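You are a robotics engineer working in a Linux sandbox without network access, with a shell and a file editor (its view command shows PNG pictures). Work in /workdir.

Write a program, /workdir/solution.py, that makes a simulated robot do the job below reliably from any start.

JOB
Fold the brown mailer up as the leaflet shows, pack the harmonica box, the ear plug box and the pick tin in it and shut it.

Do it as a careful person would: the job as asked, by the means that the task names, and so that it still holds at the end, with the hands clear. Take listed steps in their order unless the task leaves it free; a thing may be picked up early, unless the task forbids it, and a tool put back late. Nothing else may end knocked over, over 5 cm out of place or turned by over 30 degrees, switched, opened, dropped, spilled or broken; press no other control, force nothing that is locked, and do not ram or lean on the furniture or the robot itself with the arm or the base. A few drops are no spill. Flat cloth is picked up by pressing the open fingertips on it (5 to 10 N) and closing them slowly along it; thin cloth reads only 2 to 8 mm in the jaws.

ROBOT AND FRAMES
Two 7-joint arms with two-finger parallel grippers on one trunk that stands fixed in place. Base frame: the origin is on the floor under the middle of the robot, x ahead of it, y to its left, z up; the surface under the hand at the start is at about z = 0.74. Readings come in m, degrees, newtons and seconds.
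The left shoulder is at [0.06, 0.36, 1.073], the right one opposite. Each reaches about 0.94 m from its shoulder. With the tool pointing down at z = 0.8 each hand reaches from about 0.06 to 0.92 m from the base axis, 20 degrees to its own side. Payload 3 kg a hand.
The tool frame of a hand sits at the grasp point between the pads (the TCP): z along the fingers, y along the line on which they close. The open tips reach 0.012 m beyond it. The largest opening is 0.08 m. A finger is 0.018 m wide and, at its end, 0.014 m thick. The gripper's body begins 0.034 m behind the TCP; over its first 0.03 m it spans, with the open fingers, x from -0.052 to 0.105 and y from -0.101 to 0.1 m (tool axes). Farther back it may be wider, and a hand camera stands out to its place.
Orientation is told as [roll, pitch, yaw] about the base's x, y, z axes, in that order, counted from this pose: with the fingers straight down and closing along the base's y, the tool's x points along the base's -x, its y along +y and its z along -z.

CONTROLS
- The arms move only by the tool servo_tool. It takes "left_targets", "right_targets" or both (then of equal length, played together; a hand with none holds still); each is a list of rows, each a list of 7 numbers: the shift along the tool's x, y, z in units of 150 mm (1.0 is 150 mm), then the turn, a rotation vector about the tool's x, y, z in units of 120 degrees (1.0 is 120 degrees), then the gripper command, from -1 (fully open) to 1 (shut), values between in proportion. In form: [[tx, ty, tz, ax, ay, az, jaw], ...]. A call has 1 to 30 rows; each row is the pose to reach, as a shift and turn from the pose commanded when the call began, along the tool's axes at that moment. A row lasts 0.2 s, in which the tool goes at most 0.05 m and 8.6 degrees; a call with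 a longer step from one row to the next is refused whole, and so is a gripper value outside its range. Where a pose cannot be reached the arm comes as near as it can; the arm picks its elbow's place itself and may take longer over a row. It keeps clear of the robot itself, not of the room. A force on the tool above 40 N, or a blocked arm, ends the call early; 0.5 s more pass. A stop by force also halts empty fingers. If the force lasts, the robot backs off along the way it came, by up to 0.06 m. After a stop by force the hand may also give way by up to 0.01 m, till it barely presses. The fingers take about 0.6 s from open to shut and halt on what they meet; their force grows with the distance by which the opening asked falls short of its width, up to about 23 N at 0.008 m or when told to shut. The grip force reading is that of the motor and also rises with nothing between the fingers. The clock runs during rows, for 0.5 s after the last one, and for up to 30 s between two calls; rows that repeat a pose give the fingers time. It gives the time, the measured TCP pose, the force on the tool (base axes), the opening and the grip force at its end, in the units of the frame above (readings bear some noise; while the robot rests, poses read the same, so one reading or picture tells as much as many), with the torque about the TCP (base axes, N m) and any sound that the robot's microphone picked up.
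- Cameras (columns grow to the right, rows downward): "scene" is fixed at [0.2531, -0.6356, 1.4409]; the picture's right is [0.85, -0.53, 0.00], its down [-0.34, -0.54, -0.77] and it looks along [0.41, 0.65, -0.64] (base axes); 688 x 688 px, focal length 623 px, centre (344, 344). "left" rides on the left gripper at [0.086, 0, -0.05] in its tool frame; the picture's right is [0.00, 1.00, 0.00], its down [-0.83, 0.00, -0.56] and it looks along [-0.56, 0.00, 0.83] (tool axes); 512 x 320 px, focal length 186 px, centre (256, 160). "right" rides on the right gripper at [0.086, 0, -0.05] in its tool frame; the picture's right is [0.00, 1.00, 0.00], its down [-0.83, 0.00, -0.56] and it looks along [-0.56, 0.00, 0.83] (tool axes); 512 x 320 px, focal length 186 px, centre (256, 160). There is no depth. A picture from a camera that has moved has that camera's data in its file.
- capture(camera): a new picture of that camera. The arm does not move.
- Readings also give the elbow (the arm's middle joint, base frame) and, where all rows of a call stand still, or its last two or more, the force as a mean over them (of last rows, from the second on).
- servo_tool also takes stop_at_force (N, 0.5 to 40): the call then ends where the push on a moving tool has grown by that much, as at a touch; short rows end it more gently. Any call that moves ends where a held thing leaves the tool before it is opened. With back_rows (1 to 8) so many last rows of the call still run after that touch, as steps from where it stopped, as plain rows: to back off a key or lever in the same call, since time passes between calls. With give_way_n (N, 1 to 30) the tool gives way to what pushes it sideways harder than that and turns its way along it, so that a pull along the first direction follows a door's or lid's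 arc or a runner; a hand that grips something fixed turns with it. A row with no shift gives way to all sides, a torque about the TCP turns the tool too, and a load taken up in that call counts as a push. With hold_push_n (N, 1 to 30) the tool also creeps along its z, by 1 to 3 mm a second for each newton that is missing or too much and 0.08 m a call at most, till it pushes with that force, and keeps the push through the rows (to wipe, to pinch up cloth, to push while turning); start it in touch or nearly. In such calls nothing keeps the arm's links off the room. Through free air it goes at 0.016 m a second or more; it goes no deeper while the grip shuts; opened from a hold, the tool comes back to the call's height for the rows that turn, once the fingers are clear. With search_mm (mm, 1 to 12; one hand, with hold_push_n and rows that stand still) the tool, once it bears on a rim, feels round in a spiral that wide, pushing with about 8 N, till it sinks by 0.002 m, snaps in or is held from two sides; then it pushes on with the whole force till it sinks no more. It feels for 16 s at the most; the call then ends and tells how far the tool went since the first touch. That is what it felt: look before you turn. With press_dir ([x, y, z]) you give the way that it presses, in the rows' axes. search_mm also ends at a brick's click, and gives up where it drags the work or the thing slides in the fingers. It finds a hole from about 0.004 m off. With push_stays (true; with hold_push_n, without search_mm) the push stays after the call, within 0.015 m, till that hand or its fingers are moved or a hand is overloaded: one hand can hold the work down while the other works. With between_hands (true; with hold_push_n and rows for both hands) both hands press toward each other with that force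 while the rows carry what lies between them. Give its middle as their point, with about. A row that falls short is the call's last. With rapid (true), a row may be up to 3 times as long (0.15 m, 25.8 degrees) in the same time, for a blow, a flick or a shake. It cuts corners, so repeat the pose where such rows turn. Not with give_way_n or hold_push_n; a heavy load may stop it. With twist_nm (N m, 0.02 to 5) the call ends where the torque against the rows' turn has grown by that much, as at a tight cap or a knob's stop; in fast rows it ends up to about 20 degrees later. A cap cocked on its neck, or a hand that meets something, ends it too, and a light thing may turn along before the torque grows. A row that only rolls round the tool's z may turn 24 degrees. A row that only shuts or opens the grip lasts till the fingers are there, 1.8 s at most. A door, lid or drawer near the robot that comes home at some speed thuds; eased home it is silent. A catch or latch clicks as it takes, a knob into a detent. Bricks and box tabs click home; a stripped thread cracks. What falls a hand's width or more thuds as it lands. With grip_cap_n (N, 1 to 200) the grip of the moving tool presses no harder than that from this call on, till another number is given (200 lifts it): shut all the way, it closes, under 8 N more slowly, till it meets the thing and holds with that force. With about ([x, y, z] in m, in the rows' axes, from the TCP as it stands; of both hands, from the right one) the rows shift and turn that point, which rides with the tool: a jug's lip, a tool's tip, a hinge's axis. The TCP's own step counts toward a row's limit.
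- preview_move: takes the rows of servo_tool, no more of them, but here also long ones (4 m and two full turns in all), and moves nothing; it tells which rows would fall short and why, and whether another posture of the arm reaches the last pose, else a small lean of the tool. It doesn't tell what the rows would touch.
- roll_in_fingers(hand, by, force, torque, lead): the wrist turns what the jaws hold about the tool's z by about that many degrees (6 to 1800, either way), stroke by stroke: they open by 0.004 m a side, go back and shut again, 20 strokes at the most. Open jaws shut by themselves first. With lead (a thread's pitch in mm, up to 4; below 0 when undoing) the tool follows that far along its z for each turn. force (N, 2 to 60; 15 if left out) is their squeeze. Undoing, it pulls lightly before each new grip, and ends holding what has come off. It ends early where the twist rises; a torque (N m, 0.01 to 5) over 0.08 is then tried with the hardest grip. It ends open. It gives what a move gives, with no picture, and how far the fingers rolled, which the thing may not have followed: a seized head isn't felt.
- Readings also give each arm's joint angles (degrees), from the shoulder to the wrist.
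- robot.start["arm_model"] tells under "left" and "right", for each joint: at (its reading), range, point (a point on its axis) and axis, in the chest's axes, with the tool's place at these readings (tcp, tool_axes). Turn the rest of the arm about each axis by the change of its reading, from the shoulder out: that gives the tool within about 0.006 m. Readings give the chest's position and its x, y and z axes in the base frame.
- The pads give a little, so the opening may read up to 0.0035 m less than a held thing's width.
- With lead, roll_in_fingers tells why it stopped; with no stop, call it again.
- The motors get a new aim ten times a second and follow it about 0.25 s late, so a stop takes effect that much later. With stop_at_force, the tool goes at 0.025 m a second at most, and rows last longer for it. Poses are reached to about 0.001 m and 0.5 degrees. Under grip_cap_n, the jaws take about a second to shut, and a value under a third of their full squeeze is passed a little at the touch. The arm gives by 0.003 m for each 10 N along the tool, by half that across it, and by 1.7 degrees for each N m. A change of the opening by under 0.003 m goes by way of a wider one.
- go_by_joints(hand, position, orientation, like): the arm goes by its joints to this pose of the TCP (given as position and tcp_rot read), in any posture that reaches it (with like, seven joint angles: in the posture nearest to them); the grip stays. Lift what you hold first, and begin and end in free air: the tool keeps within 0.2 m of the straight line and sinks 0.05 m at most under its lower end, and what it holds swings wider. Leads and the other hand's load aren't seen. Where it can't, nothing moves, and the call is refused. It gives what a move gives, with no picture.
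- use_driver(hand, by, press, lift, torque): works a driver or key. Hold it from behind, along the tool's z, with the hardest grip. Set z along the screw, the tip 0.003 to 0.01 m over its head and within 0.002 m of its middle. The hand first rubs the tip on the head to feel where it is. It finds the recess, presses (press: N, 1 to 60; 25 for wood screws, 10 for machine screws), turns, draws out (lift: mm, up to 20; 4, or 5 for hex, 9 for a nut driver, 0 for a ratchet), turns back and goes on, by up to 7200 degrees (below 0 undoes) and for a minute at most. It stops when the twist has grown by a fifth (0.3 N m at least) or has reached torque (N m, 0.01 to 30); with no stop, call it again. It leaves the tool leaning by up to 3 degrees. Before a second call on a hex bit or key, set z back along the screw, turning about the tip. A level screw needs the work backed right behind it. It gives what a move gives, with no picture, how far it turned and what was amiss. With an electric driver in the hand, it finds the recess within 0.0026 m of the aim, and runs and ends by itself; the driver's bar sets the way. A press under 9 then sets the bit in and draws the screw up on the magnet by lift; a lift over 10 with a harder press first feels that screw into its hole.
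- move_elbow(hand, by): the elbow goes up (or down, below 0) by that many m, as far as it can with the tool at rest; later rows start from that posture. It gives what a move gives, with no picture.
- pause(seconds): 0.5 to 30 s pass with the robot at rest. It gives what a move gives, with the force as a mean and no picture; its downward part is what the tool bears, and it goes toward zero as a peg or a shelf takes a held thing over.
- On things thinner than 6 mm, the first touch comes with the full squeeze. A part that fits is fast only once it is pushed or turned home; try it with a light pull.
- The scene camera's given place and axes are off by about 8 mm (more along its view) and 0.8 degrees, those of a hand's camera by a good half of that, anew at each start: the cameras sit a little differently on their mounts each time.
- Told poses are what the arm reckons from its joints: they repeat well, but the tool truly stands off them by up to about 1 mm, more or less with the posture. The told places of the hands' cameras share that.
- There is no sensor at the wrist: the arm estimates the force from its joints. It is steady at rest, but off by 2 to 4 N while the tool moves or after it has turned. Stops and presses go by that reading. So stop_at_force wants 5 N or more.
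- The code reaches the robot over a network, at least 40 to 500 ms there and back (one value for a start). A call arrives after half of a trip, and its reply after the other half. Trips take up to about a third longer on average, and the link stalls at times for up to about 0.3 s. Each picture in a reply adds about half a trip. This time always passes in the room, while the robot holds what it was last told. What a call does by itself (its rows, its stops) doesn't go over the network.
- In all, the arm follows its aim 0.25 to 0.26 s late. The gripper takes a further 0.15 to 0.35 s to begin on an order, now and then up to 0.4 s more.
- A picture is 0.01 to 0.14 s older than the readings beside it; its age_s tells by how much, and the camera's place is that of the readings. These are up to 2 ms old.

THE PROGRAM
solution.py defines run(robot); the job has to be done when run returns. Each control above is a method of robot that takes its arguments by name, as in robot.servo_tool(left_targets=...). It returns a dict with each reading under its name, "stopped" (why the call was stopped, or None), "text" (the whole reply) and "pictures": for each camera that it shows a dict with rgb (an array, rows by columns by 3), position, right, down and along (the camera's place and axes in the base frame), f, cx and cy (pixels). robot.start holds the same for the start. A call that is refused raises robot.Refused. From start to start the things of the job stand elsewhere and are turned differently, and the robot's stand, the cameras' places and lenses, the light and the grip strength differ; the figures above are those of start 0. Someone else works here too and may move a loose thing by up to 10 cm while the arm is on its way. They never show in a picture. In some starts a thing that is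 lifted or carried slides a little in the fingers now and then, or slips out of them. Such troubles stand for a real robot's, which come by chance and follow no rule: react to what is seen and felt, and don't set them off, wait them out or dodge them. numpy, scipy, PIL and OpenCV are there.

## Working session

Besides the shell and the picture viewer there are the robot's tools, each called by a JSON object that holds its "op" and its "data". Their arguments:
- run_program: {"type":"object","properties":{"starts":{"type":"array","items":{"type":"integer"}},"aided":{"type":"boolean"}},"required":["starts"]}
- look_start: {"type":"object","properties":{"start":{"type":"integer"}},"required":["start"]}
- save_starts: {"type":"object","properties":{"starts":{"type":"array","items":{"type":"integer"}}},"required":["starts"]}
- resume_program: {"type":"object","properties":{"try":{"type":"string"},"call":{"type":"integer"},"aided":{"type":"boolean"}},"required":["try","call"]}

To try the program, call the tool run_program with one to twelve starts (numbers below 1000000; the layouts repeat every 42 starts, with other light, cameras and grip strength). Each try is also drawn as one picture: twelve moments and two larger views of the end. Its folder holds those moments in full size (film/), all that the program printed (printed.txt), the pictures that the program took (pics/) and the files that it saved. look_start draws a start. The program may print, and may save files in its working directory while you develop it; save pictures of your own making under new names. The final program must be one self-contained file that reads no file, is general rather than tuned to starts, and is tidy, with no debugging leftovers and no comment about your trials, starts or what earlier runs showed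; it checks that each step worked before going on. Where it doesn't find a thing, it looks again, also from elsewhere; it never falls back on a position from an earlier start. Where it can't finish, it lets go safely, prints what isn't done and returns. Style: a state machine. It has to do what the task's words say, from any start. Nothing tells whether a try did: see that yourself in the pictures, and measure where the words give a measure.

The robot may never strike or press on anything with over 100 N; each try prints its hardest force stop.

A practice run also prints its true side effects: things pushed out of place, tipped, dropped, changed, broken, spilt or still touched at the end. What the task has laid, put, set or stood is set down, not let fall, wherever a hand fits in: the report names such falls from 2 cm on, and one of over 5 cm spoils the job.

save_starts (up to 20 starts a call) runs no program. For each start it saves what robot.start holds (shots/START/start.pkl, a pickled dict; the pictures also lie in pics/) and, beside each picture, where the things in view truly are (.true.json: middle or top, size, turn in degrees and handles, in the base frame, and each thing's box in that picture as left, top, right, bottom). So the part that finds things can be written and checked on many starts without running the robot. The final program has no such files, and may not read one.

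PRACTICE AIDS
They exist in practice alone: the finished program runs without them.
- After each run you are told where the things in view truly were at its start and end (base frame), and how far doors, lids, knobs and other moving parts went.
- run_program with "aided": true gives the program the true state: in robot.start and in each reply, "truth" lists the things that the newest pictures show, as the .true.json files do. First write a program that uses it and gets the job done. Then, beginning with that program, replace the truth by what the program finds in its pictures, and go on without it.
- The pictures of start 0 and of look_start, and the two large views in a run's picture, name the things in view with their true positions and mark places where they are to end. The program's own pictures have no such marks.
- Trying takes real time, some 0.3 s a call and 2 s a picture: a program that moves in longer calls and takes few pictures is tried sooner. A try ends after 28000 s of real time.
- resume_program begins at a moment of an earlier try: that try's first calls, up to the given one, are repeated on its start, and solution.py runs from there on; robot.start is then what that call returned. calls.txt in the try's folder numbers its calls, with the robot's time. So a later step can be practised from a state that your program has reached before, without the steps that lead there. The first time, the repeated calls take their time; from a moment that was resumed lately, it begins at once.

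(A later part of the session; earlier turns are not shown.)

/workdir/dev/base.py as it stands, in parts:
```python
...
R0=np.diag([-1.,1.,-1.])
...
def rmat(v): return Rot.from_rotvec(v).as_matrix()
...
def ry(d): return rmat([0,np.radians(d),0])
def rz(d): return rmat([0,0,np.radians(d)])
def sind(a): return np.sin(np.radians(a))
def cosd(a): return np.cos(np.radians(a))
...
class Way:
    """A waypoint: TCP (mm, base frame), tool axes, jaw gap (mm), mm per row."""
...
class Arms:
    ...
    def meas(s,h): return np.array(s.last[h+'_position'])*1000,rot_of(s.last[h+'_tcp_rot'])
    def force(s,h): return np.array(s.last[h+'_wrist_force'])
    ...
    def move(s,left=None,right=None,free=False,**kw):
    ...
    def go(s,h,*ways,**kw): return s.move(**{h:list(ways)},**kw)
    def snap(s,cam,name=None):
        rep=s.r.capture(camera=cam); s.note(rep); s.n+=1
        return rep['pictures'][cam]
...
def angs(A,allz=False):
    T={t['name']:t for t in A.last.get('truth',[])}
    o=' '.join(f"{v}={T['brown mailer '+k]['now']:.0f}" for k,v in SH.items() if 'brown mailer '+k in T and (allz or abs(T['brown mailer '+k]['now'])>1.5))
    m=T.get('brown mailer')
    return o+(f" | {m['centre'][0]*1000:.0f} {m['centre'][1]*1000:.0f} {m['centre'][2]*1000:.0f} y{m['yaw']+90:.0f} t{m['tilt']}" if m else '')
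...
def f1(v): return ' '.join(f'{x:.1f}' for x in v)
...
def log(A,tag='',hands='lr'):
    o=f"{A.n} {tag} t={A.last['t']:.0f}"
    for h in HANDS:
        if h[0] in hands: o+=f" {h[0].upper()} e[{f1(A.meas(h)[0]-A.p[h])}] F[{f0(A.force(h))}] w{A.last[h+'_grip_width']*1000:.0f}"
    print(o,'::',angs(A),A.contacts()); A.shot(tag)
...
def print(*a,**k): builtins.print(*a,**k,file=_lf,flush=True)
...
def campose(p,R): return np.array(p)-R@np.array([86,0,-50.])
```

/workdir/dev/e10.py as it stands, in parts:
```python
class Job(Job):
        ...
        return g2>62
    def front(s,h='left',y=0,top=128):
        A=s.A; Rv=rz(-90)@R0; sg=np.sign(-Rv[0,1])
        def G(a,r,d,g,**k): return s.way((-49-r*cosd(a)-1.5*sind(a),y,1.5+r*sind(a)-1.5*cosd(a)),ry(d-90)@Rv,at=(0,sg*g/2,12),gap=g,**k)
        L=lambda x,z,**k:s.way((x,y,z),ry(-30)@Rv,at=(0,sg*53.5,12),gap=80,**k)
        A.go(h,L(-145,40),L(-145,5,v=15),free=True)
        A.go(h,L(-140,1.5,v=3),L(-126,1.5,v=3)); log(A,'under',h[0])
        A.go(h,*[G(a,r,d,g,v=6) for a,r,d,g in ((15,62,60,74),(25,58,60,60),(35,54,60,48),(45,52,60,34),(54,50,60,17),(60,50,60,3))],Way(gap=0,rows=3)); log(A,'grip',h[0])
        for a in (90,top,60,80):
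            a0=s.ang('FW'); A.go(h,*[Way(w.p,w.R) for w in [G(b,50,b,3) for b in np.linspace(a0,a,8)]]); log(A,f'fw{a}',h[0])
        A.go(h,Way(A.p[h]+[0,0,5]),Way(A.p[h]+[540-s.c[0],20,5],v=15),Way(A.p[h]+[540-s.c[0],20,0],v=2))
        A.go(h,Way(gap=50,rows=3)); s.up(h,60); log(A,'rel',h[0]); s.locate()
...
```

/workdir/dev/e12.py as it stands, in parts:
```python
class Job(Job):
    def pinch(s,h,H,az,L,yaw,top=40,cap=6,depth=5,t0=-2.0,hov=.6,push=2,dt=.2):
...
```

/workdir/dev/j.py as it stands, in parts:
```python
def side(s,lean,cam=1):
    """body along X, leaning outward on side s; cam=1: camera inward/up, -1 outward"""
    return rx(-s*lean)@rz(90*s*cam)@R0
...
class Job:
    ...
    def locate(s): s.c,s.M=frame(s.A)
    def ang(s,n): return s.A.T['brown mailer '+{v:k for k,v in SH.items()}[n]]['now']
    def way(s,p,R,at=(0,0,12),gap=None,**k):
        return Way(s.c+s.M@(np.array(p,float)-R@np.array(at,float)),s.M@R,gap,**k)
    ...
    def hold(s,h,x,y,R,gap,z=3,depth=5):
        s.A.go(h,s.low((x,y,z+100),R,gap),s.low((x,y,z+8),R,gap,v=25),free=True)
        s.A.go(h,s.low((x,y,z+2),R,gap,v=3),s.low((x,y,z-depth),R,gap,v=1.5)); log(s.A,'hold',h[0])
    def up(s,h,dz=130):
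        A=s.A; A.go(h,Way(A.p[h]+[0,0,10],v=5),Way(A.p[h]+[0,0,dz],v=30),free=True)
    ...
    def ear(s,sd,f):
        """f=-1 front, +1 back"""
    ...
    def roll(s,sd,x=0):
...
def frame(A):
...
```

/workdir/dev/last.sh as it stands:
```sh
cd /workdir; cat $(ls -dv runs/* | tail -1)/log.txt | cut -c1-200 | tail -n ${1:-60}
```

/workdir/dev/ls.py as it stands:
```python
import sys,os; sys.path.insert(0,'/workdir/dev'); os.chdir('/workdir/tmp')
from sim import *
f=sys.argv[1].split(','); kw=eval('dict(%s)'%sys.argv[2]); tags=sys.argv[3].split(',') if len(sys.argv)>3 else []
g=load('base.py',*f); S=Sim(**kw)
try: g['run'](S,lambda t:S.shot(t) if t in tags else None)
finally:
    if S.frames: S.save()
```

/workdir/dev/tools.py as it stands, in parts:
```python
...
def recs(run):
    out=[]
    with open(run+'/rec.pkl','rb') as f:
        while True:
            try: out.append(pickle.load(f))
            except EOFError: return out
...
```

```bash
cd /workdir && dev/last.sh 40
```

```text
{} g 79.2 78.8 68.8 Fz 12  | 611 135 741 y0 t0
{} g 78.8 78.4 76.8 Fz 12 FW=9 | 616 135 741 y-1 t0
{'cap': 4} g 78.8 78.4 56.4 Fz 8  | 613 134 742 y-1 t0
{'cap': 8, 'depth': 7} g 79.6 78.8 78.4 Fz 18 FW=9 | 617 133 741 y0 t0
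{'t0': -1.4} g 78.8 78.0 64.8 Fz 10  | 619 133 742 y-1 t0
{'t0': -1} g 79.6 79.2 78.8 Fz 12 FW=10 | 621 133 741 y-1 t0
{'t0': -2.6} g 80.0 77.6 77.2 Fz 14 FW=10 | 627 133 741 y-1 t0
{'push': -3} g 75.6 75.2 74.4 Fz 14 FW=9 | 627 132 741 y-1 t0
{'push': -3, 't0': -1.4} g 76.4 76.0 75.6 Fz 13 FW=10 | 628 131 741 y-1 t0
{'dt': 0.4}NOTE 70 ['stopped in row 4 (left hand): the force on the tool passed its limit at 40 N (the readings']
 g 78.4 76.4 57.6 Fz 7  | 628 131 741 y-1 t0
{} g 78.4 78.0 77.6 Fz 9 LT=5 LI=5 | 629 129 742 y-2 t0
{} g 76.8 76.4 76.0 Fz 12 LT=6 LI=5 | 627 124 742 y-2 t0
{'cap': 4} g 75.6 75.2 75.2 Fz 11 LT=5 LI=5 | 627 118 742 y-2 t0
{'cap': 8, 'depth': 7} g 76.4 76.0 76.0 Fz 14 LT=5 LI=5 | 627 114 742 y-3 t0
{'t0': -1.4} g 77.2 76.8 76.4 Fz 12 LT=5 LI=5 | 625 109 742 y-3 t0
{'t0': -1} g 79.2 78.8 78.4 Fz 11 LT=5 LI=5 | 626 103 742 y-3 t0
{'t0': -2.6} g 76.4 76.0 75.6 Fz 9 LT=6 LI=6 | 625 99 742 y-3 t0
{'push': -3} g 76.0 75.6 75.2 Fz 9 LT=6 LI=6 | 624 96 742 y-4 t0
{'push': -3, 't0': -1.4} g 76.0 76.0 75.6 Fz 9 LT=6 LI=6 | 625 95 742 y-4 t0
{'dt': 0.4} g 76.4 76.0 75.6 Fz 13 LT=5 LI=6 | 624 89 742 y-4 t0
```

```bash
cd /workdir && python3 - <<'E'
s=open('dev/e12.py').read(); s=s[:s.index('def run')]
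t=open('dev/e10.py').read(); t=t[t.index('    def front'):t.index('def run')]
open('dev/k.py','w').write(s+t)
E
cat > dev/e13.py <<'E'
def run(robot,shot=None):
    J=Job(robot); A=J.A
    if shot: A.shot=shot
    Rd=ry(30)@R0
    def look(): A.go('left',Way(campose(J.c+J.M@[-60,80,170],Rd),Rd),free=True); A.snap('left'); print(angs(A,True))
    A.go('right',Way([450,-250,1050],R0,0)); look(); J.locate()
    for i in range(4):
        J.pinch('left',(-49,35),180,73.5,-90,cap=9,depth=7.5,push=-2)
        if J.ang('FW')>10: break
    J.front(y=25); A.go('left',J.way((0,200,180),R0))
    J.hold("right",0,-145,side(-1,22,-1),55); J.ear(1,-1); J.locate(); J.up('right',20)
    for i in range(4):
        J.pinch('left',(22,168.1),90,71.2,0,push=-2)
        if J.ang('LI')+J.ang('LT')>7: break
    print(angs(A))
    J.hold("right",0,-145,side(-1,22,-1),55); J.locate()
    J.roll(1); A.snap('scene'); A.snap('left')
E
cat dev/base.py dev/j.py dev/k.py dev/e13.py > solution.py
```

```text
(no output)
```

{"op": "run_program", "data": {"starts": [7], "aided": true}}

```text
start 7: the program ran to its end; ended at 180 s after 66 calls; force stops 6, the hardest at 64 N; side effects: mailer right side is still touched; picture: runs/021_start7/film.png
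truly, at the start (base frame, m): brown mailer middle [0.61, 0.136, 0.741], turned -91.0 degrees; harmonica box middle [0.559, -0.185, 0.751], turned -11.0 degrees; brown mailer inside top [0.614, 0.136, 0.743], turned -91.0 degrees; ear plug box middle [0.47, -0.102, 0.749], turned 80.0 degrees; pick tin middle [0.672, -0.17, 0.748], turned -82.0 degrees; brown mailer left front ear middle [0.527, 0.243, 0.741], turned to -0.0 degrees (shut 90.0, open 0.0); folded blue baby shirt middle [0.595, -0.345, 0.77], turned -89.0 degrees; brown mailer left outer wall middle [0.612, 0.261, 0.741], turned to -0.0 degrees (shut 90.0, open 0.0); brown mailer front wall middle [0.525, 0.137, 0.741], turned to -0.0 degrees (shut 90.0, open 0.0); brown mailer left wall top middle [0.612, 0.301, 0.741], turned to 0.0 degrees (shut 90.0, open 0.0); folded grey baby shirt middle [0.603, -0.342, 0.75], turned -91.0 degrees; mailer leaflet middle [0.825, -0.285, 0.873], turned -89.0 degrees; brown mailer left inner wall middle [0.612, 0.34, 0.741], turned to 0.0 degrees (shut 90.0, open 0.0); brown mailer left back ear middle [0.695, 0.242, 0.741], turned to 0.0 degrees (shut 90.0, open 0.0); brown mailer back wall middle [0.696, 0.135, 0.741], turned to -0.0 degrees (shut 90.0, open 0.0); brown mailer right inner wall middle [0.609, -0.068, 0.741], turned to 0.0 degrees (shut 90.0, open 0.0)
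truly, at the end (base frame, m): brown mailer middle [0.659, 0.073, 0.742], turned -93.0 degrees; harmonica box middle [0.559, -0.185, 0.751], turned -11.0 degrees; brown mailer inside top [0.663, 0.073, 0.743], turned -93.0 degrees; ear plug box middle [0.47, -0.102, 0.749], turned 80.0 degrees; pick tin middle [0.67, -0.197, 0.748], turned -94.0 degrees; brown mailer right wall top middle [0.651, -0.091, 0.742], turned to 0.7 degrees (shut 90.0, open 0.0); brown mailer right outer wall middle [0.653, -0.051, 0.741], turned to -0.0 degrees (shut 90.0, open 0.0); brown mailer right inner wall middle [0.649, -0.13, 0.743], turned to 0.8 degrees (shut 90.0, open 0.0); brown mailer right front ear middle [0.572, -0.029, 0.752], turned to 1.1 degrees (shut 90.0, open 0.0); brown mailer right back ear middle [0.738, -0.037, 0.742], turned to 1.3 degrees (shut 90.0, open 0.0); brown mailer left inner wall middle [0.665, 0.182, 0.819], turned to 92.8 degrees (shut 90.0, open 0.0); brown mailer left wall top middle [0.666, 0.211, 0.799], turned to 10.4 degrees (shut 90.0, open 0.0); brown mailer left outer wall middle [0.665, 0.186, 0.769], turned to 48.8 degrees (shut 90.0, open 0.0); brown mailer front wall middle [0.576, 0.078, 0.752], turned to 17.6 degrees (shut 90.0, open 0.0); brown mailer back wall middle [0.745, 0.069, 0.741], turned to 0.0 degrees (shut 90.0, open 0.0); brown mailer right lid wing middle [0.822, -0.038, 0.742], turned to 1.2 degrees (shut 90.0, open 0.0)
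truly, parts that move: brown mailer left front ear turns from 90 (shut) to 0 (open) degrees: -0 at the start, -1.6 to 0.8 on the way, 0.2 at the end; brown mailer left outer wall turns from 90 (shut) to 0 (open) degrees: -0 at the start, -0.1 to 89.6 on the way, 48.8 at the end; brown mailer front wall turns from 90 (shut) to 0 (open) degrees: -0 at the start, -0 to 53.3 on the way, 17.6 at the end; brown mailer left wall top turns from 90 (shut) to 0 (open) degrees: 0 at the start, 0 to 25.7 on the way, 10.4 at the end; brown mailer left inner wall turns from 90 (shut) to 0 (open) degrees: 0 at the start, 0 to 154.5 on the way, 92.8 at the end; brown mailer left back ear turns from 90 (shut) to 0 (open) degrees: 0 at the start, 0 to 0.5 on the way, 0.4 at the end; brown mailer back wall turns from 90 (shut) to 0 (open) degrees: -0 at the start, -0.2 to -0 on the way, 0 at the end; brown mailer right inner wall turns from 90 (shut) to 0 (open) degrees: 0 at the start, 0 to 0.8 on the way, 0.8 at the end
```

```bash
cd /workdir && dev/last.sh 50
```

```text
FW=-0 BW=-0 LID=-0 LFE=-0 LBE=0 RFE=-0 LO=-0 LT=0 LI=0 RO=-0 LW=0 | 610 136 741 y-1 t0
NOTE 7 ['stopped in row 5 (left hand): the force on the tool passed its limit at 40 N (the readings']
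 g 75.6 72.4 10.0 Fz 5  | 601 137 742 y0 t0
 g 77.6 77.2 40.0 Fz 3 FW=5 | 594 137 742 y0 t0
 g 76.4 76.0 67.2 Fz 17 FW=53 | 594 137 741 y0 t0
26 under t=80 L e[-0.2 -0.3 -0.3] F[-0 -6 4] w80 :: FW=23 | 604 137 742 y0 t0 
27 grip t=83 L e[0.4 -0.4 -0.1] F[1 -6 4] w0 :: FW=23 | 632 137 741 y-1 t0 
NOTE 28 ['stopped in row 4 (left hand): the force on the tool passed its limit at 40 N (the readings']
28 fw90 t=85 L e[0.0 0.0 0.0] F[1 -6 4] w14 :: FW=19 | 633 137 742 y-1 t0 
NOTE 29 ['stopped in row 3 (left hand): the force on the tool passed its limit at 64 N (the readings']
29 fw128 t=86 L e[0.0 0.0 0.0] F[2 -5 4] w0 :: FW=19 | 633 137 741 y-1 t0 
NOTE 30 ['stopped in row 2 (left hand): the force on the tool passed its limit at 45 N (the readings']
30 fw60 t=88 L e[0.0 0.0 0.0] F[-1 -4 4] w0 :: FW=19 | 633 137 741 y-1 t0 
NOTE 31 ['stopped in row 2 (left hand): the force on the tool passed its limit at 51 N (the readings']
31 fw80 t=89 L e[0.0 0.0 0.0] F[-0 -5 3] w0 :: FW=19 | 633 137 741 y-1 t0 
34 rel t=94 L e[-0.6 0.1 0.1] F[0 -6 2] w50 :: FW=19 | 633 137 741 y-1 t0 
37 hold t=104 R e[0.4 -0.6 5.2] F[-0 -2 10] w54 :: FW=19 | 633 137 741 y-1 t0 
NOTE 39 ['stopped in row 8 (right hand): the force on the tool passed its limit at 40 N (the reading']
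39 ear90 t=111 L e[0.0 0.0 0.0] F[-2 1 2] w0 :: FW=19 LFE=-2 | 649 119 742 y-4 t0 
40 ear135 t=114 L e[0.7 4.6 0.9] F[-2 10 6] w0 :: FW=15 | 658 77 742 y-3 t0 
41 rel t=117 L e[-0.5 1.8 0.2] F[-4 1 2] w0 :: FW=15 | 659 78 742 y-4 t0 
 g 74.0 74.0 60.0 Fz 9 FW=17 LI=9 | 659 76 742 y-3 t0
FW=17 LI=9 | 659 75 742 y-3 t0
51 hold t=149 R e[1.0 -1.8 5.3] F[-0 -3 7] w54 :: FW=17 LI=9 | 659 75 742 y-3 t0 
53 lift t=157 L e[0.4 0.2 0.0] F[0 -0 3] w79 :: FW=17 LT=13 LI=67 | 660 73 742 y-3 t0 
54 up t=162 L e[-0.2 0.2 0.4] F[-1 -1 4] w80 :: FW=17 LO=84 LT=10 LI=80 | 660 74 741 y-3 t0 
55 over t=164 L e[0.6 -0.3 0.8] F[-0 -2 6] w80 :: FW=17 LO=86 LT=12 LI=111 | 660 74 741 y-3 t0 
56 down t=167 L e[0.1 -0.4 0.8] F[1 -3 6] w32 :: FW=17 LO=89 LT=10 LI=140 | 660 74 741 y-3 t0 
57 g26 t=168 L e[0.5 0.1 0.2] F[1 -3 4] w30 :: FW=17 LO=87 LT=9 LI=144 | 660 74 741 y-3 t0 
58 g20 t=170 L e[0.2 -0.4 0.5] F[0 -3 4] w20 :: FW=17 LO=90 LT=10 LI=151 | 660 74 742 y-3 t0 
59 g16 t=171 L e[0.4 -0.1 0.7] F[0 -4 5] w19 :: FW=17 LO=88 LT=9 LI=154 | 660 74 741 y-3 t0 
60 g13 t=173 L e[0.2 0.1 0.9] F[0 -3 3] w12 :: FW=17 LO=89 LT=16 LI=154 | 660 74 742 y-3 t0 
NOTE 61 ['stopped in row 2 (left hand): the held thing left the tool; the commanded pose is now the ']
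61 g10 t=174 L e[0.0 0.0 0.0] F[-0 -3 3] w10 :: FW=17 LO=89 LT=20 LI=154 | 659 74 742 y-3 t0 
62 pinch t=176 L e[0.0 0.2 0.0] F[-0 -2 3] w6 :: FW=17 LO=90 LT=26 LI=154 | 659 73 742 y-3 t0 
63 open t=178 L e[0.0 0.2 0.1] F[-0 -3 3] w30 :: FW=17 LO=77 LT=14 LI=144 | 659 73 742 y-3 t0 
64 up t=179 L e[-0.1 -0.1 -0.2] F[-2 -1 3] w30 :: FW=18 LO=49 LT=10 LI=93 | 659 73 741 y-3 t0 
```

```bash
cd /workdir && cat > dev/k.py <<'E'
class Job(Job):
    def pinch(s,h,H,az,L,yaw,top=42,cap=6,depth=5,t0=-1.6,hov=.6,push=-2,dt=.2,gend=34):
        A=s.A; u=np.array([cosd(az),sind(az),0]); ax=np.cross(u,[0,0,1]); Rv=rz(yaw)@R0; sg=np.sign(Rv[:,1]@u)
        R=lambda t:rmat(ax*np.radians(t))@Rv
        P=np.array([*H,0])+u*(L-93.5); c0=s.c.copy(); gap=lambda:A.last[h+'_grip_width']*1000
        W=lambda z,t,g,d=0,**k:s.way(P+u*(d-push)+[0,0,z],R(t),at=(0,-sg*(g/2+13.5),12),**k)
        A.go(h,W(40,t0,80,8,gap=80),W(11,t0,80,8,v=25),free=True)
        A.go(h,W(6,t0,80,8,v=3),W(3.5+hov,t0,80,8,v=1),W(3.5+hov,t0,80,v=2),W(3.5-depth,t0,80,v=1.2))
        A.go(h,Way(gap=0,rows=1),grip_cap_n=cap)
        g=gap(); d=(80-g)/2; gs=[g]
        A.go(h,*[W(3.5-depth-np.interp(t,[t0,2],[0,1.5]),t,g,d) for t in np.arange(t0,1.5,dt)]); gs.append(gap())
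        A.go(h,*[W(3.5-depth-1.5,t,g,d) for t in np.arange(2,14,.5)]); gs.append(gap())
        ok=gap()>L-6
        if ok:
            A.go(h,*[W(np.interp(t,[14,top],[2-depth,-1]),t,g,d) for t in np.arange(14,top+1,2)]); gs.append(gap()); log(A,'rolled',h[0])
            g=gap(); 
            A.go(h,*[W(-1,top,x,d,gap=x) for x in np.linspace(g-4,gend,9)],Way(rows=2),grip_cap_n=200); log(A,'closed',h[0])
            A.go(h,*[W(np.interp(x,[gend,80],[0,1]),top,x,d,gap=x) for x in np.linspace(gend+5,80,7)],Way(rows=2)); log(A,'opened',h[0])
            A.go(h,W(8,top,80,d,v=3),Way(W(8,top,80,d).p-s.M@R(top)[:,2]*30,v=8),W(90,0,80,v=20),free=True)
        else:
            A.go(h,Way(gap=80),grip_cap_n=200); A.go(h,W(8,14,80,d,v=3),W(40,0,80,v=20),free=True)
        print(' g',f1(gs),angs(A)); s.locate()
        return ok
    def front(s,h='left',y=0,top=128):
        A=s.A; Rv=rz(-90)@R0; a0=s.ang('FW')
        def G(a,r,d,g=None,**k): return s.way((-49-r*cosd(a),y,1.5+r*sind(a)),ry(d-90)@Rv,at=(0,0,3),gap=g,**k)
        A.go(h,G(a0+10,110,60,40),G(a0,60,60,v=15),free=True)
        A.go(h,Way(gap=3+18*np.tan(np.radians(60-a0)),rows=2),G(60,60,60,0,rows=3),Way(rows=3)); log(A,'grip',h[0]); a0=60
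        for a in (90,top,80):
            A.go(h,*[G(b,60,b) for b in np.linspace(a0,a,8)]); log(A,f'fw{a}',h[0]); a0=a
        A.go(h,Way(A.p[h]+[0,0,5]),Way(A.p[h]+[540-s.c[0],20,5],v=15),Way(A.p[h]+[540-s.c[0],20,0],v=2))
        A.go(h,Way(gap=50,rows=3)); s.up(h,60); log(A,'rel',h[0]); s.locate()
E
sed -i "s/J.pinch('left',(22,168.1),90,71.2,0,push=-2)/J.pinch('left',(22,168.1),90,71.2,0,gend=60)/; s/cap=9,depth=7.5,push=-2/cap=8,depth=7/" dev/e13.py
python3 dev/ls.py j.py,k.py,e13.py "start=7" rolled,closed,opened,grip 2>&1 | cut -c1-220 | head -60; cat dev/base.py dev/j.py dev/k.py dev/e13.py > solution.py
```

```text
FW=-0 BW=0 LID=-0 TF=-0 LFE=0 LBE=0 RFE=0 RBE=0 LO=0 LT=-0 LI=0 RO=-0 RT=-0 RI=0 LW=0 RW=0 | 610 136 741 y-1 t0
 g 76.7 73.7 17.6  | 627 136 741 y-1 t0
 g 76.8 73.7 17.8  | 644 135 741 y-1 t0
 g 76.7 73.7 16.3  | 660 135 741 y-1 t0
 g 76.8 73.7 17.2  | 677 134 741 y-1 t0
NOTE 32 ['stopped in row 6 (left hand): force; commanded pose']
33 grip t=75 L e[-0.0 -0.0 0.0] F[0 -0 -0] w-2 ::  | 677 134 741 y-1 t0 base~l.tipp:26 l.tipm~table:68 FW~l.tipm:16 FW~l.tipp:23
34 fw90 t=77 L e[-0.0 -0.0 0.0] F[0 -0 0] w-2 ::  | 677 134 741 y-1 t0 
35 fw128 t=79 L e[0.0 0.1 0.1] F[0 -0 -0] w-2 ::  | 677 134 741 y-1 t0 
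36 fw80 t=81 L e[-0.1 0.0 0.1] F[-0 0 0] w-2 ::  | 677 134 741 y-1 t0 
39 rel t=86 L e[-0.0 0.0 -0.0] F[-0 0 0] w50 ::  | 677 134 741 y-1 t0 
42 hold t=94 R e[-0.0 -0.4 4.7] F[0 2 17] w55 :: RT=2 | 677 134 741 y-1 t0 RO~r.tipp:10 RO~r.tipm:10
44 ear90 t=102 L e[-0.0 0.0 0.0] F[0 -0 -0] w-2 :: RT=2 | 677 134 741 y-1 t0 RO~r.tipp:10 RO~r.tipm:10
45 ear135 t=104 L e[-0.0 -0.0 0.0] F[-0 -0 -0] w-2 :: RT=2 | 677 134 741 y-1 t0 RO~r.tipp:10 RO~r.tipm:10
46 rel t=106 L e[-0.0 -0.0 -0.0] F[0 0 0] w-2 :: RT=2 | 677 134 741 y-1 t0 RO~r.tipp:10 RO~r.tipm:10
53 rolled t=126 L e[0.0 -0.0 -0.0] F[-0 -0 0] w-1 :: LI=3 | 677 125 741 y-1 t0 RO~r.tipp:9 RO~r.tipm:7 LO~l.tipm:16 l.tipp~table:9 LT~l.tipm:8 LI~l.tipp:10
NOTE 54 ['stopped in row 2 (left hand): force; commanded pose']
54 closed t=127 L e[0.0 0.0 0.0] F[-0 -0 1] w-2 :: LI=3 | 677 100 741 y-1 t0 base~l.body:71 LO~l.body:24
55 opened t=129 L e[-0.0 -0.6 1.3] F[-0 -1 6] w79 ::  | 677 99 742 y-1 t0 base~l.body:1 LO~l.body:2 LI~l.tipm:15
 g 76.4 73.8 66.6 -1.1 LI=3 | 677 99 741 y-1 t0
62 rolled t=149 L e[-0.0 0.3 1.3] F[0 3 7] w52 :: LT=4 LI=49 | 677 89 741 y-1 t0 LI~l.tipm:7 LO~l.tipm:15 LT~l.tipm:8 l.tipp~table:6 LI~l.tipp:11
NOTE 63 ['stopped in row 1 (left hand): force; commanded pose']
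63 closed t=150 L e[0.0 0.0 0.0] F[-1 5 11] w51 :: LI=53 | 675 82 742 y-1 t0 LI~l.tipp:42 LI~l.tipm:21
64 opened t=152 L e[0.1 -1.3 0.8] F[-0 -0 12] w79 :: LI=24 | 675 82 742 y-1 t0 LI~l.tipp:13 LI~l.tipm:4 LT~l.tipm:22
 g 76.2 73.4 65.9 52.0 LI=24 | 675 82 741 y-1 t0
LI=24 | 675 82 741 y-1 t0
67 hold t=158 R e[0.0 -0.7 4.9] F[0 1 17] w55 :: LI=24 | 675 82 741 y-1 t0 LT~l.tipm:12 pick~r.cam:17
69 lift t=165 L e[0.1 0.1 -0.4] F[-0 1 0] w80 :: LO=9 LT=10 LI=65 | 675 81 741 y-1 t0 pick~r.cam:17 LI~l.rootm:4 RI~pick:2
70 up t=170 L e[0.0 -0.0 -0.4] F[0 0 1] w80 :: LO=97 LT=8 LI=68 | 675 81 741 y-1 t0 LI~l.rootm:1 pick~r.cam:17 LI~l.tipm:1
71 over t=172 L e[0.0 -0.1 -0.1] F[-0 -0 1] w80 :: LO=99 LT=9 LI=113 | 675 81 741 y-1 t0 LI~l.tipm:2 pick~r.cam:17
72 down t=175 L e[0.1 -0.0 0.9] F[0 -0 5] w32 :: LO=88 LT=9 LI=140 | 675 81 741 y-1 t0 LI~l.tipm:2 pick~r.cam:17 LO~l.tipp:3 LI~l.body:4
73 g26 t=175 L e[0.0 -0.0 0.8] F[0 0 5] w26 :: LO=89 LT=8 LI=146 | 675 81 741 y-1 t0 LI~l.body:9 LI~l.tipm:1 pick~r.cam:17 LO~l.tipp:9
74 g20 t=176 L e[0.1 -0.0 0.7] F[0 -0 4] w20 :: LO=89 LT=9 LI=152 | 675 81 741 y-1 t0 LO~l.tipp:9 LI~l.body:8 LI~l.tipm:2 pick~r.cam:17
75 g16 t=177 L e[0.0 -0.1 0.5] F[-0 -0 4] w16 :: LO=89 LT=13 LI=153 | 675 81 741 y-1 t0 LI~l.body:8 LI~l.tipm:2 pick~r.cam:17 LO~l.tipp:9 LT~l.body:1
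76 g13 t=177 L e[0.0 -0.0 0.4] F[-0 0 4] w14 :: LO=88 LT=16 LI=154 | 675 81 741 y-1 t0 LO~l.tipp:8 LT~l.body:4 LI~l.body:6 LI~l.tipm:2 pick~r.cam:17
77 g10 t=178 L e[0.1 -0.0 0.4] F[-0 0 3] w11 :: LO=88 LT=20 LI=154 | 675 81 741 y-1 t0 LI~LO:2 LO~l.tipp:10 LT~l.body:7 LI~l.body:0 LI~l.tipm:3 pick~r.cam:17
78 pinch t=179 L e[0.1 0.4 0.3] F[0 3 3] w5 :: LO=90 LT=24 LI=156 | 675 80 741 y-1 t0 LI~LO:17 LO~l.tipp:26 LT~l.body:14 LI~l.tipm:24 RI~pick:3 pick~r.cam:17
79 open t=180 L e[0.1 -0.0 0.4] F[0 -0 3] w30 :: LO=91 LT=18 LI=146 | 675 80 741 y-1 t0 LI~LO:17 LO~l.tipp:24 LT~l.body:4 LI~l.tipm:23 RI~pick:2 pick~r.cam:17
80 up t=181 L e[0.0 -0.1 -0.4] F[0 -0 0] w30 :: LO=51 LT=7 LI=86 | 675 80 741 y-1 t0 LT~l.body:3 LI~l.tipm:1 pick~r.cam:17 LI~l.body:2 LO~l.tipp:1 RO~r.tipp:3 RO~r.tipm:3
```

{"op": "run_program", "data": {"starts": [7], "aided": true}}

```text
start 7: the program ran to its end; ended at 320 s after 106 calls; force stops 9, the hardest at 40 N; side effects: mailer right side is still touched; picture: runs/022_start7/film.png
truly, at the start (base frame, m): brown mailer middle [0.61, 0.136, 0.741], turned -91.0 degrees; harmonica box middle [0.559, -0.185, 0.751], turned -11.0 degrees; brown mailer inside top [0.614, 0.136, 0.743], turned -91.0 degrees; ear plug box middle [0.47, -0.102, 0.749], turned 80.0 degrees; pick tin middle [0.672, -0.17, 0.748], turned -82.0 degrees; brown mailer left front ear middle [0.527, 0.243, 0.741], turned to -0.0 degrees (shut 90.0, open 0.0); folded blue baby shirt middle [0.595, -0.345, 0.77], turned -89.0 degrees; brown mailer left outer wall middle [0.612, 0.261, 0.741], turned to -0.0 degrees (shut 90.0, open 0.0); brown mailer front wall middle [0.525, 0.137, 0.741], turned to -0.0 degrees (shut 90.0, open 0.0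); brown mailer left wall top middle [0.612, 0.301, 0.741], turned to 0.0 degrees (shut 90.0, open 0.0); folded grey baby shirt middle [0.603, -0.342, 0.75], turned -91.0 degrees; mailer leaflet middle [0.825, -0.285, 0.873], turned -89.0 degrees; brown mailer left inner wall middle [0.612, 0.34, 0.741], turned to 0.0 degrees (shut 90.0, open 0.0); brown mailer left back ear middle [0.695, 0.242, 0.741], turned to 0.0 degrees (shut 90.0, open 0.0); brown mailer back wall middle [0.696, 0.135, 0.741], turned to -0.0 degrees (shut 90.0, open 0.0); brown mailer right inner wall middle [0.609, -0.068, 0.741], turned to 0.0 degrees (shut 90.0, open 0.0)
truly, at the end (base frame, m): brown mailer middle [0.652, 0.09, 0.741], turned -92.0 degrees; harmonica box middle [0.559, -0.185, 0.751], turned -11.0 degrees; brown mailer inside top [0.656, 0.089, 0.743], turned -92.0 degrees; ear plug box middle [0.47, -0.102, 0.749], turned 80.0 degrees; pick tin middle [0.67, -0.182, 0.748], turned -88.0 degrees; brown mailer right wall top middle [0.645, -0.075, 0.742], turned to 0.7 degrees (shut 90.0, open 0.0); brown mailer right outer wall middle [0.647, -0.035, 0.741], turned to -0.0 degrees (shut 90.0, open 0.0); brown mailer right inner wall middle [0.644, -0.114, 0.743], turned to 1.0 degrees (shut 90.0, open 0.0); brown mailer right front ear middle [0.565, -0.013, 0.748], turned to 1.3 degrees (shut 90.0, open 0.0); brown mailer right back ear middle [0.732, -0.021, 0.742], turned to 1.4 degrees (shut 90.0, open 0.0); brown mailer left inner wall middle [0.657, 0.197, 0.819], turned to 93.2 degrees (shut 90.0, open 0.0); brown mailer left wall top middle [0.658, 0.227, 0.8], turned to 11.0 degrees (shut 90.0, open 0.0); brown mailer left outer wall middle [0.657, 0.202, 0.769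], turned to 49.1 degrees (shut 90.0, open 0.0); brown mailer front wall middle [0.568, 0.093, 0.748], turned to 10.7 degrees (shut 90.0, open 0.0); brown mailer back wall middle [0.738, 0.086, 0.742], turned to 0.0 degrees (shut 90.0, open 0.0); brown mailer right lid wing middle [0.816, -0.021, 0.742], turned to 1.1 degrees (shut 90.0, open 0.0)
truly, parts that move: brown mailer left front ear turns from 90 (shut) to 0 (open) degrees: -0 at the start, -0.9 to 0.1 on the way, -0.6 at the end; brown mailer left outer wall turns from 90 (shut) to 0 (open) degrees: -0 at the start, -0.1 to 90.1 on the way, 49.1 at the end; brown mailer front wall turns from 90 (shut) to 0 (open) degrees: -0 at the start, -0 to 17.1 on the way, 10.7 at the end; brown mailer left wall top turns from 90 (shut) to 0 (open) degrees: 0 at the start, 0 to 25.7 on the way, 11 at the end; brown mailer left inner wall turns from 90 (shut) to 0 (open) degrees: 0 at the start, -0.3 to 154.6 on the way, 93.2 at the end; brown mailer left back ear turns from 90 (shut) to 0 (open) degrees: 0 at the start, 0 to 0.3 on the way, 0.3 at the end; brown mailer back wall turns from 90 (shut) to 0 (open) degrees: -0 at the start, -0.1 to -0 on the way, 0 at the end; brown mailer right inner wall turns from 90 (shut) to 0 (open) degrees: 0 at the start, 0 to 1 on the way, 1 at the end
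```

```bash
cd /workdir && dev/last.sh 50
```

```text
NOTE 32 ['stopped in row 10 (left hand): the force on the tool passed its limit at 40 N (the reading']
34 rolled t=108 L e[-0.1 0.3 -0.6] F[-3 -4 4] w46 :: FW=12 | 618 134 742 y-1 t0 
NOTE 35 ['stopped in row 2 (left hand): the force on the tool passed its limit at 40 N (the readings']
35 closed t=109 L e[0.0 0.0 0.0] F[-5 -2 8] w42 :: FW=12 | 619 134 741 y-1 t0 
36 opened t=112 L e[1.1 -0.4 1.8] F[-0 -5 9] w79 :: FW=12 | 624 133 741 y-1 t0 
 g 76.0 72.8 71.6 45.6 FW=12 | 623 133 742 y-1 t0
NOTE 38 ['stopped in row 8 (left hand): the force on the tool passed its limit at 40 N (the readings']
39 grip t=120 L e[-0.6 0.0 -0.4] F[-2 -6 4] w0 :: FW=11 | 629 133 742 y-1 t0 
40 fw90 t=123 L e[-0.7 -0.0 0.2] F[-1 -4 5] w0 :: FW=11 | 629 133 742 y-1 t0 
41 fw128 t=125 L e[-0.8 -0.0 -0.1] F[-2 -4 4] w0 :: FW=11 | 629 133 742 y-1 t0 
42 fw80 t=127 L e[0.0 0.5 -0.3] F[0 -3 4] w0 :: FW=11 | 629 133 742 y-1 t0 
45 rel t=133 L e[-0.3 0.2 -0.2] F[-1 -5 2] w50 :: FW=11 | 629 133 742 y-1 t0 
48 hold t=142 R e[0.3 -0.3 5.2] F[-2 -4 13] w54 :: FW=11 | 629 133 741 y-1 t0 
NOTE 49 ['stopped in row 21 (left hand): the force on the tool passed its limit at 40 N (the reading']
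50 ear90 t=150 L e[0.1 0.7 1.3] F[-6 3 10] w0 :: FW=10 | 647 127 742 y-5 t0 
51 ear135 t=152 L e[1.1 0.8 1.4] F[-0 6 8] w0 :: FW=10 | 647 110 742 y-2 t0 
52 rel t=156 L e[-0.2 0.7 -0.7] F[-1 2 4] w0 :: FW=10 | 650 111 741 y-3 t0 
59 rolled t=183 L e[-0.6 1.0 0.2] F[-0 -2 3] w48 :: FW=10 | 649 114 742 y-3 t0 
NOTE 60 ['stopped in row 2 (left hand): the force on the tool passed its limit at 40 N (the readings']
60 closed t=184 L e[0.0 0.0 0.0] F[-0 -2 4] w45 :: FW=10 | 650 114 741 y-3 t0 
61 opened t=186 L e[0.3 0.8 1.7] F[1 -3 7] w79 :: FW=10 | 650 111 742 y-3 t0 
 g 76.0 75.6 74.8 48.4 FW=10 | 650 111 742 y-3 t0
68 rolled t=214 L e[0.3 -0.2 1.0] F[0 -2 1] w39 :: FW=10 | 650 113 742 y-3 t0 
NOTE 69 ['stopped in row 2 (left hand): the force on the tool passed its limit at 40 N (the readings']
69 closed t=215 L e[0.0 0.0 0.0] F[1 -3 1] w38 :: FW=10 | 650 112 741 y-3 t0 
70 opened t=217 L e[0.4 0.6 1.9] F[-1 -3 6] w79 :: FW=10 | 651 109 742 y-3 t0 
 g 76.0 75.2 73.6 38.8 FW=10 | 651 108 742 y-3 t0
77 rolled t=244 L e[0.4 -0.2 0.4] F[-2 -4 3] w52 :: FW=11 LI=5 | 652 108 742 y-3 t0 
78 closed t=246 L e[1.2 -1.1 3.3] F[0 -4 10] w58 :: FW=11 LI=5 | 652 102 742 y-3 t0 
79 opened t=249 L e[0.9 -1.1 1.9] F[2 -4 6] w79 :: FW=11 LI=5 | 652 101 742 y-3 t0 
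 g 76.4 76.4 75.2 52.0 FW=11 LI=5 | 652 102 742 y-3 t0
86 rolled t=275 L e[-0.4 0.0 0.6] F[1 -2 2] w48 :: FW=11 LI=7 | 652 98 742 y-3 t0 
87 closed t=278 L e[1.0 -1.2 3.2] F[0 -0 10] w59 :: FW=11 LI=7 | 652 92 742 y-3 t0 
88 opened t=280 L e[0.7 -1.3 1.7] F[0 -3 6] w79 :: FW=11 LI=7 | 652 91 742 y-3 t0 
 g 75.2 75.2 73.6 48.4 FW=11 LI=7 | 652 92 742 y-3 t0
FW=11 LI=7 | 652 92 742 y-3 t0
91 hold t=288 R e[0.4 -0.3 5.1] F[1 -2 7] w54 :: FW=11 LI=7 | 652 92 742 y-3 t0 
93 lift t=295 L e[0.2 -0.0 0.4] F[-2 -0 3] w79 :: FW=11 LT=14 LI=66 | 653 89 741 y-3 t0 
94 up t=301 L e[0.6 -0.8 0.3] F[1 -0 3] w80 :: FW=11 LO=85 LT=12 LI=78 | 653 90 741 y-3 t0 
95 over t=303 L e[0.1 -0.4 0.5] F[-0 -2 5] w80 :: FW=11 LO=88 LT=12 LI=111 | 653 90 741 y-3 t0 
96 down t=306 L e[0.4 -0.4 0.2] F[-2 -3 3] w32 :: FW=11 LO=88 LT=10 LI=140 | 653 90 742 y-3 t0 
97 g26 t=308 L e[0.2 -0.4 0.3] F[-1 -3 3] w29 :: FW=11 LO=87 LT=9 LI=144 | 653 90 742 y-3 t0 
98 g20 t=309 L e[0.3 -0.4 0.3] F[-1 -3 2] w20 :: FW=11 LO=88 LT=10 LI=152 | 653 90 741 y-3 t0 
99 g16 t=312 L e[0.6 -0.4 -0.1] F[-2 -4 4] w19 :: FW=11 LO=88 LT=10 LI=154 | 653 90 741 y-3 t0 
100 g13 t=313 L e[0.6 0.4 -0.2] F[-1 -2 5] w14 :: FW=11 LO=87 LT=15 LI=155 | 653 90 741 y-3 t0 
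NOTE 101 ['stopped in row 2 (left hand): the held thing left the tool; the commanded pose is now the ']
101 g10 t=314 L e[0.0 0.0 0.0] F[-4 -2 5] w6 :: FW=11 LO=90 LT=26 LI=154 | 652 89 742 y-3 t0 
102 pinch t=316 L e[0.3 -0.3 1.2] F[-2 -3 3] w6 :: FW=11 LO=90 LT=26 LI=154 | 652 89 742 y-3 t0 
103 open t=318 L e[0.3 -0.2 1.3] F[-2 -3 3] w30 :: FW=11 LO=77 LT=15 LI=143 | 652 89 741 y-3 t0 
104 up t=320 L e[-0.0 0.0 0.2] F[-2 -2 2] w30 :: FW=11 LO=49 LT=11 LI=93 | 652 90 742 y-2 t0 
```

```bash
cd /workdir && head -12 runs/022_start7/log.txt | cut -c1-200; python3 - <<'E'
import sys; sys.path.insert(0,'dev')
from tools import *
R=recs('runs/022_start7')
n=0
for i,(nm,k,r) in enumerate(R):
    if r.get('stopped') and n<2: print(i,r['text'][:900]); n+=1
E
```

```text
FW=-0 BW=-0 LID=-0 LFE=-0 LBE=0 RFE=-0 LO=-0 LT=0 LI=0 RO=-0 LW=0 | 610 136 741 y-1 t0
9 rolled t=29 L e[0.2 0.3 0.2] F[-2 -4 5] w31 ::  | 607 136 742 y0 t0 
NOTE 10 ['stopped in row 2 (left hand): the force on the tool passed its limit at 40 N (the readings']
10 closed t=30 L e[0.0 0.0 0.0] F[-1 -3 6] w27 ::  | 608 136 741 y0 t0 
11 opened t=32 L e[1.7 -0.6 1.9] F[0 -5 10] w80 ::  | 613 136 741 y-1 t0 
 g 76.0 75.6 74.4 31.2  | 612 136 742 y-1 t0
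 g 77.2 76.8 58.8  | 611 135 742 y-1 t0
NOTE 22 ['stopped in row 1 (left hand): the force on the tool passed its limit at 40 N (the readings']
25 rolled t=79 L e[0.4 0.2 0.1] F[-4 -3 6] w32 :: FW=4 | 606 135 742 y0 t0 
NOTE 26 ['stopped in row 2 (left hand): the force on the tool passed its limit at 40 N (the readings']
26 closed t=80 L e[0.0 0.0 0.0] F[-3 -4 7] w29 :: FW=4 | 608 135 741 y0 t0 
27 opened t=82 L e[1.4 -1.2 1.8] F[2 -4 11] w80 :: FW=4 | 614 134 741 y0 t0 
10 t: 29.8
left_position: [0.5526, 0.1713, 0.7791]
left_tcp_rot: [-41.7, 0.0, -90.5]
left_wrist_force: [-0.7, -3.0, 6.3]
left_moment: [0.25, -0.34, 0.1]
left_grip_width: 0.0272
left_grasp_force: 0.1
left_joint angles: [-3.5, 48.8, 23.9, 95.0, -5.5, 79.5, -68.1]
left_elbow: [0.3488, 0.344, 1.2241]
right_position: [0.4499, -0.2504, 1.05]
right_tcp_rot: [-0.2, 0.2, 0.0]
right_wrist_force: [-1.7, -0.9, 0.8]
right_moment: [-0.15, -0.17, -0.1]
right_grip_width: 0.0
right_grasp_force: 18.7
right_joint angles: [9.6, -23.5, 5.9, 146.2, 2.6, 57.5, 13.6]
right_elbow: [0.0078, -0.36, 1.3949]
left joints allow a turn about the tool's z of: [170.0, -220.0]
chest position: [-0.0001, -0.0001, 1.0729]
chest axes: [[1.0, 0.0, 0.0], [0.0, 1.0, 0.0], [0.0, 0.0, 1.0]]
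stops so far: 1, the hardest at 40 N
stopped in row 2 (left hand): the force on the tool passed its limit at 40 N (the readings are from after th
22 t: 65.5
left_position: [0.5273, 0.1714, 0.7539]
left_tcp_rot: [1.7, 0.1, -90.7]
left_wrist_force: [-2.5, -4.9, 4.5]
left_mean force: [-6.72, -1.87, 20.82]
left_moment: [0.33, 0.01, 0.26]
left_grip_width: 0.0768
left_grasp_force: 0.1
left_joint angles: [3.8, 31.1, 14.1, 133.4, -28.5, 16.5, -47.5]
left_elbow: [0.2899, 0.3241, 1.3021]
right_position: [0.4499, -0.2503, 1.05]
right_tcp_rot: [-0.2, 0.2, 0.0]
right_wrist_force: [-1.1, -2.1, 1.8]
right_mean force: [-1.77, -0.98, 1.26]
right_moment: [0.07, -0.15, 0.12]
right_grip_width: 0.0
right_grasp_force: 18.4
right_joint angles: [9.6, -23.5, 5.9, 146.2, 2.6, 57.5, 13.6]
right_elbow: [0.0079, -0.3599, 1.3952]
left joints allow a turn about the tool's z of: [190.0, -230.0]
chest position: [-0.0001, -0.0001, 1.0729]
chest axes: [[1.0, 0.0, 0.0], [0.0, 1.0, 0.0], [0.0, 0.0, 1.0]]
stops so far: 2, the hardest at 40 N
stopped in row 1 (left hand):
```

```bash
cd /workdir && cat > dev/e14.py <<'E'
def run(robot,shot=None):
    J=Job(robot); A=J.A; s=J; h='left'
    Rd=ry(30)@R0
    A.move(right=[Way([450,-250,1050],R0,80)],left=[Way(campose(J.c+J.M@[-30,0,260],Rd),Rd)],free=True)
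    A.snap('left')
    def trial(names,H,az,L,yaw,cap,ask,depth,drift,t0=-1.6,push=-2):
        J.locate(); print(names,cap,ask,depth,drift)
        u=np.array([cosd(az),sind(az),0]); ax=np.cross(u,[0,0,1]); Rv=rz(yaw)@R0; sg=np.sign(Rv[:,1]@u)
        R=lambda t:rmat(ax*np.radians(t))@Rv
        P=np.array([*H,0])+u*(L-93.5); gap=lambda:A.last[h+'_grip_width']*1000
        W=lambda z,t,g,d=0,**k:s.way(P+u*(d-push)+[0,0,z],R(t),at=(0,-sg*(g/2+13.5),12),**k)
        def st(tag):
            p,Rm=A.meas(h); g=gap(); c,M=frame(A); q=[M.T@(p+Rm@[0,k,12]-c)-[*H,0] for k in(sg*g/2,-sg*(g/2+13.5))]; q=[np.array([v@u,v[2]]) for v in q]
            th=sum(J.ang(n) for n in names); z0=1.5+(6.8*sind(J.ang(names[0])) if len(names)>1 else 0); F=s.M.T@(A.force(h)-F0)
            print(tag,f'g={g:.1f} Fg={A.last[h+"_grasp_force"]} th={th:.1f} r={q[0][0]*cosd(th)+(q[0][1]-z0)*sind(th):.1f} s={-q[0][0]*sind(th)+(q[0][1]-z0)*cosd(th):.1f} in[{f1(q[1])}] du={(s.M.T@(c-s.c))@u:.1f} F[{F@u:.0f} {F[2]:.0f}]')
            return g>L-10
        A.go(h,W(60,t0,80,8,gap=80),W(11,t0,80,8,v=25),free=True)
        A.go(h,W(6,t0,80,8,v=3),W(4.1,t0,80,8,v=1),W(4.1,t0,80,v=2)); F0=A.force(h)
        A.go(h,W(3.5-depth,t0,80,v=1.2)); st('down')
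        A.go(h,Way(gap=ask,rows=1),grip_cap_n=cap); st('shut')
        g=gap(); d=(80-g)/2; tp=t0
        for t in (0,2,5,8,11,14,17,20,24,28,32,36):
            A.go(h,*[W(3.5-depth-np.interp(x,[t0,2],[0,1]),x,g,d-drift*(x-t0)) for x in np.linspace(tp,t,5)[1:]]); tp=t
            if not st(t): break
        A.go(h,Way(gap=80),grip_cap_n=200); J.up(h,70); A.go(h,Way(A.p[h]+[0,0,30],R0))
    trial(['LT','LI'],(22,168.1),90,71.2,0,6,0,5,0)
    trial(['FW'],(-49,35),180,73.5,-90,7,0,5,.1)
    trial(['TF'],(216.6,20),0,65.4,-90,200,70,5,.1,push=-10)
E
cat dev/base.py dev/j.py dev/e14.py > solution.py
```

```text
(no output)
```

{"op": "run_program", "data": {"starts": [7], "aided": true}}

```text
start 7: the program ran to its end; ended at 65 s after 33 calls; force stops 1, the hardest at 40 N; side effects: none; picture: runs/023_start7/film.png
truly, at the start (base frame, m): brown mailer middle [0.61, 0.136, 0.741], turned -91.0 degrees; harmonica box middle [0.559, -0.185, 0.751], turned -11.0 degrees; brown mailer inside top [0.614, 0.136, 0.743], turned -91.0 degrees; ear plug box middle [0.47, -0.102, 0.749], turned 80.0 degrees; pick tin middle [0.672, -0.17, 0.748], turned -82.0 degrees; brown mailer left front ear middle [0.527, 0.243, 0.741], turned to -0.0 degrees (shut 90.0, open 0.0); folded blue baby shirt middle [0.595, -0.345, 0.77], turned -89.0 degrees; brown mailer left outer wall middle [0.612, 0.261, 0.741], turned to -0.0 degrees (shut 90.0, open 0.0); brown mailer front wall middle [0.525, 0.137, 0.741], turned to -0.0 degrees (shut 90.0, open 0.0); brown mailer left wall top middle [0.612, 0.301, 0.741], turned to 0.0 degrees (shut 90.0, open 0.0); folded grey baby shirt middle [0.603, -0.342, 0.75], turned -91.0 degrees; mailer leaflet middle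 [0.825, -0.285, 0.873], turned -89.0 degrees; brown mailer left inner wall middle [0.612, 0.34, 0.741], turned to 0.0 degrees (shut 90.0, open 0.0); brown mailer left back ear middle [0.695, 0.242, 0.741], turned to 0.0 degrees (shut 90.0, open 0.0); brown mailer back wall middle [0.696, 0.135, 0.741], turned to -0.0 degrees (shut 90.0, open 0.0); brown mailer right inner wall middle [0.609, -0.068, 0.741], turned to 0.0 degrees (shut 90.0, open 0.0)
truly, at the end (base frame, m): brown mailer middle [0.617, 0.125, 0.742], turned -91.0 degrees; harmonica box middle [0.559, -0.185, 0.751], turned -11.0 degrees; brown mailer inside top [0.621, 0.125, 0.743], turned -91.0 degrees; ear plug box middle [0.47, -0.102, 0.749], turned 80.0 degrees; pick tin middle [0.672, -0.17, 0.748], turned -82.0 degrees; brown mailer tuck flap middle [0.866, 0.121, 0.742], turned to 0.0 degrees (shut 90.0, open 0.0); brown mailer lid middle [0.786, 0.123, 0.741], turned to 0.0 degrees (shut 90.0, open 0.0); brown mailer left lid wing middle [0.786, 0.226, 0.742], turned to 0.0 degrees (shut 90.0, open 0.0); brown mailer back wall middle [0.702, 0.124, 0.742], turned to -0.0 degrees (shut 90.0, open 0.0); brown mailer right lid wing middle [0.783, 0.019, 0.742], turned to 0.1 degrees (shut 90.0, open 0.0); brown mailer left back ear middle [0.702, 0.23, 0.742], turned to 0.1 degrees (shut 90.0, open 0.0); brown mailer right back ear middle [0.699, 0.017, 0.742], turned to 0.2 degrees (shut 90.0, open 0.0); brown mailer left outer wall middle [0.619, 0.25, 0.742], turned to 0.0 degrees (shut 90.0, open 0.0); brown mailer left wall top middle [0.619, 0.29, 0.742], turned to 1.7 degrees (shut 90.0, open 0.0); brown mailer right outer wall middle [0.615, 0.0, 0.742], turned to 0.2 degrees (shut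 90.0, open 0.0); brown mailer left inner wall middle [0.62, 0.328, 0.748], turned to 8.0 degrees (shut 90.0, open 0.0)
truly, parts that move: brown mailer left front ear turns from 90 (shut) to 0 (open) degrees: -0 at the start, -0 to 0.1 on the way, 0.1 at the end; brown mailer left outer wall turns from 90 (shut) to 0 (open) degrees: -0 at the start, -0.1 to -0 on the way, 0 at the end; brown mailer front wall turns from 90 (shut) to 0 (open) degrees: -0 at the start, -0 to 2.9 on the way, 0.8 at the end; brown mailer left wall top turns from 90 (shut) to 0 (open) degrees: 0 at the start, 0 to 15.4 on the way, 1.7 at the end; brown mailer left inner wall turns from 90 (shut) to 0 (open) degrees: 0 at the start, -0.3 to 28.1 on the way, 8 at the end; brown mailer left back ear turns from 90 (shut) to 0 (open) degrees: 0 at the start, 0 to 0.1 on the way, 0.1 at the end; brown mailer back wall turns from 90 (shut) to 0 (open) degrees: -0 at the start, -0 to -0 on the way, -0 at the end; brown mailer right inner wall turns from 90 (shut) to 0 (open) degrees: 0 at the start, 0 to 0 on the way, 0 at the end
```

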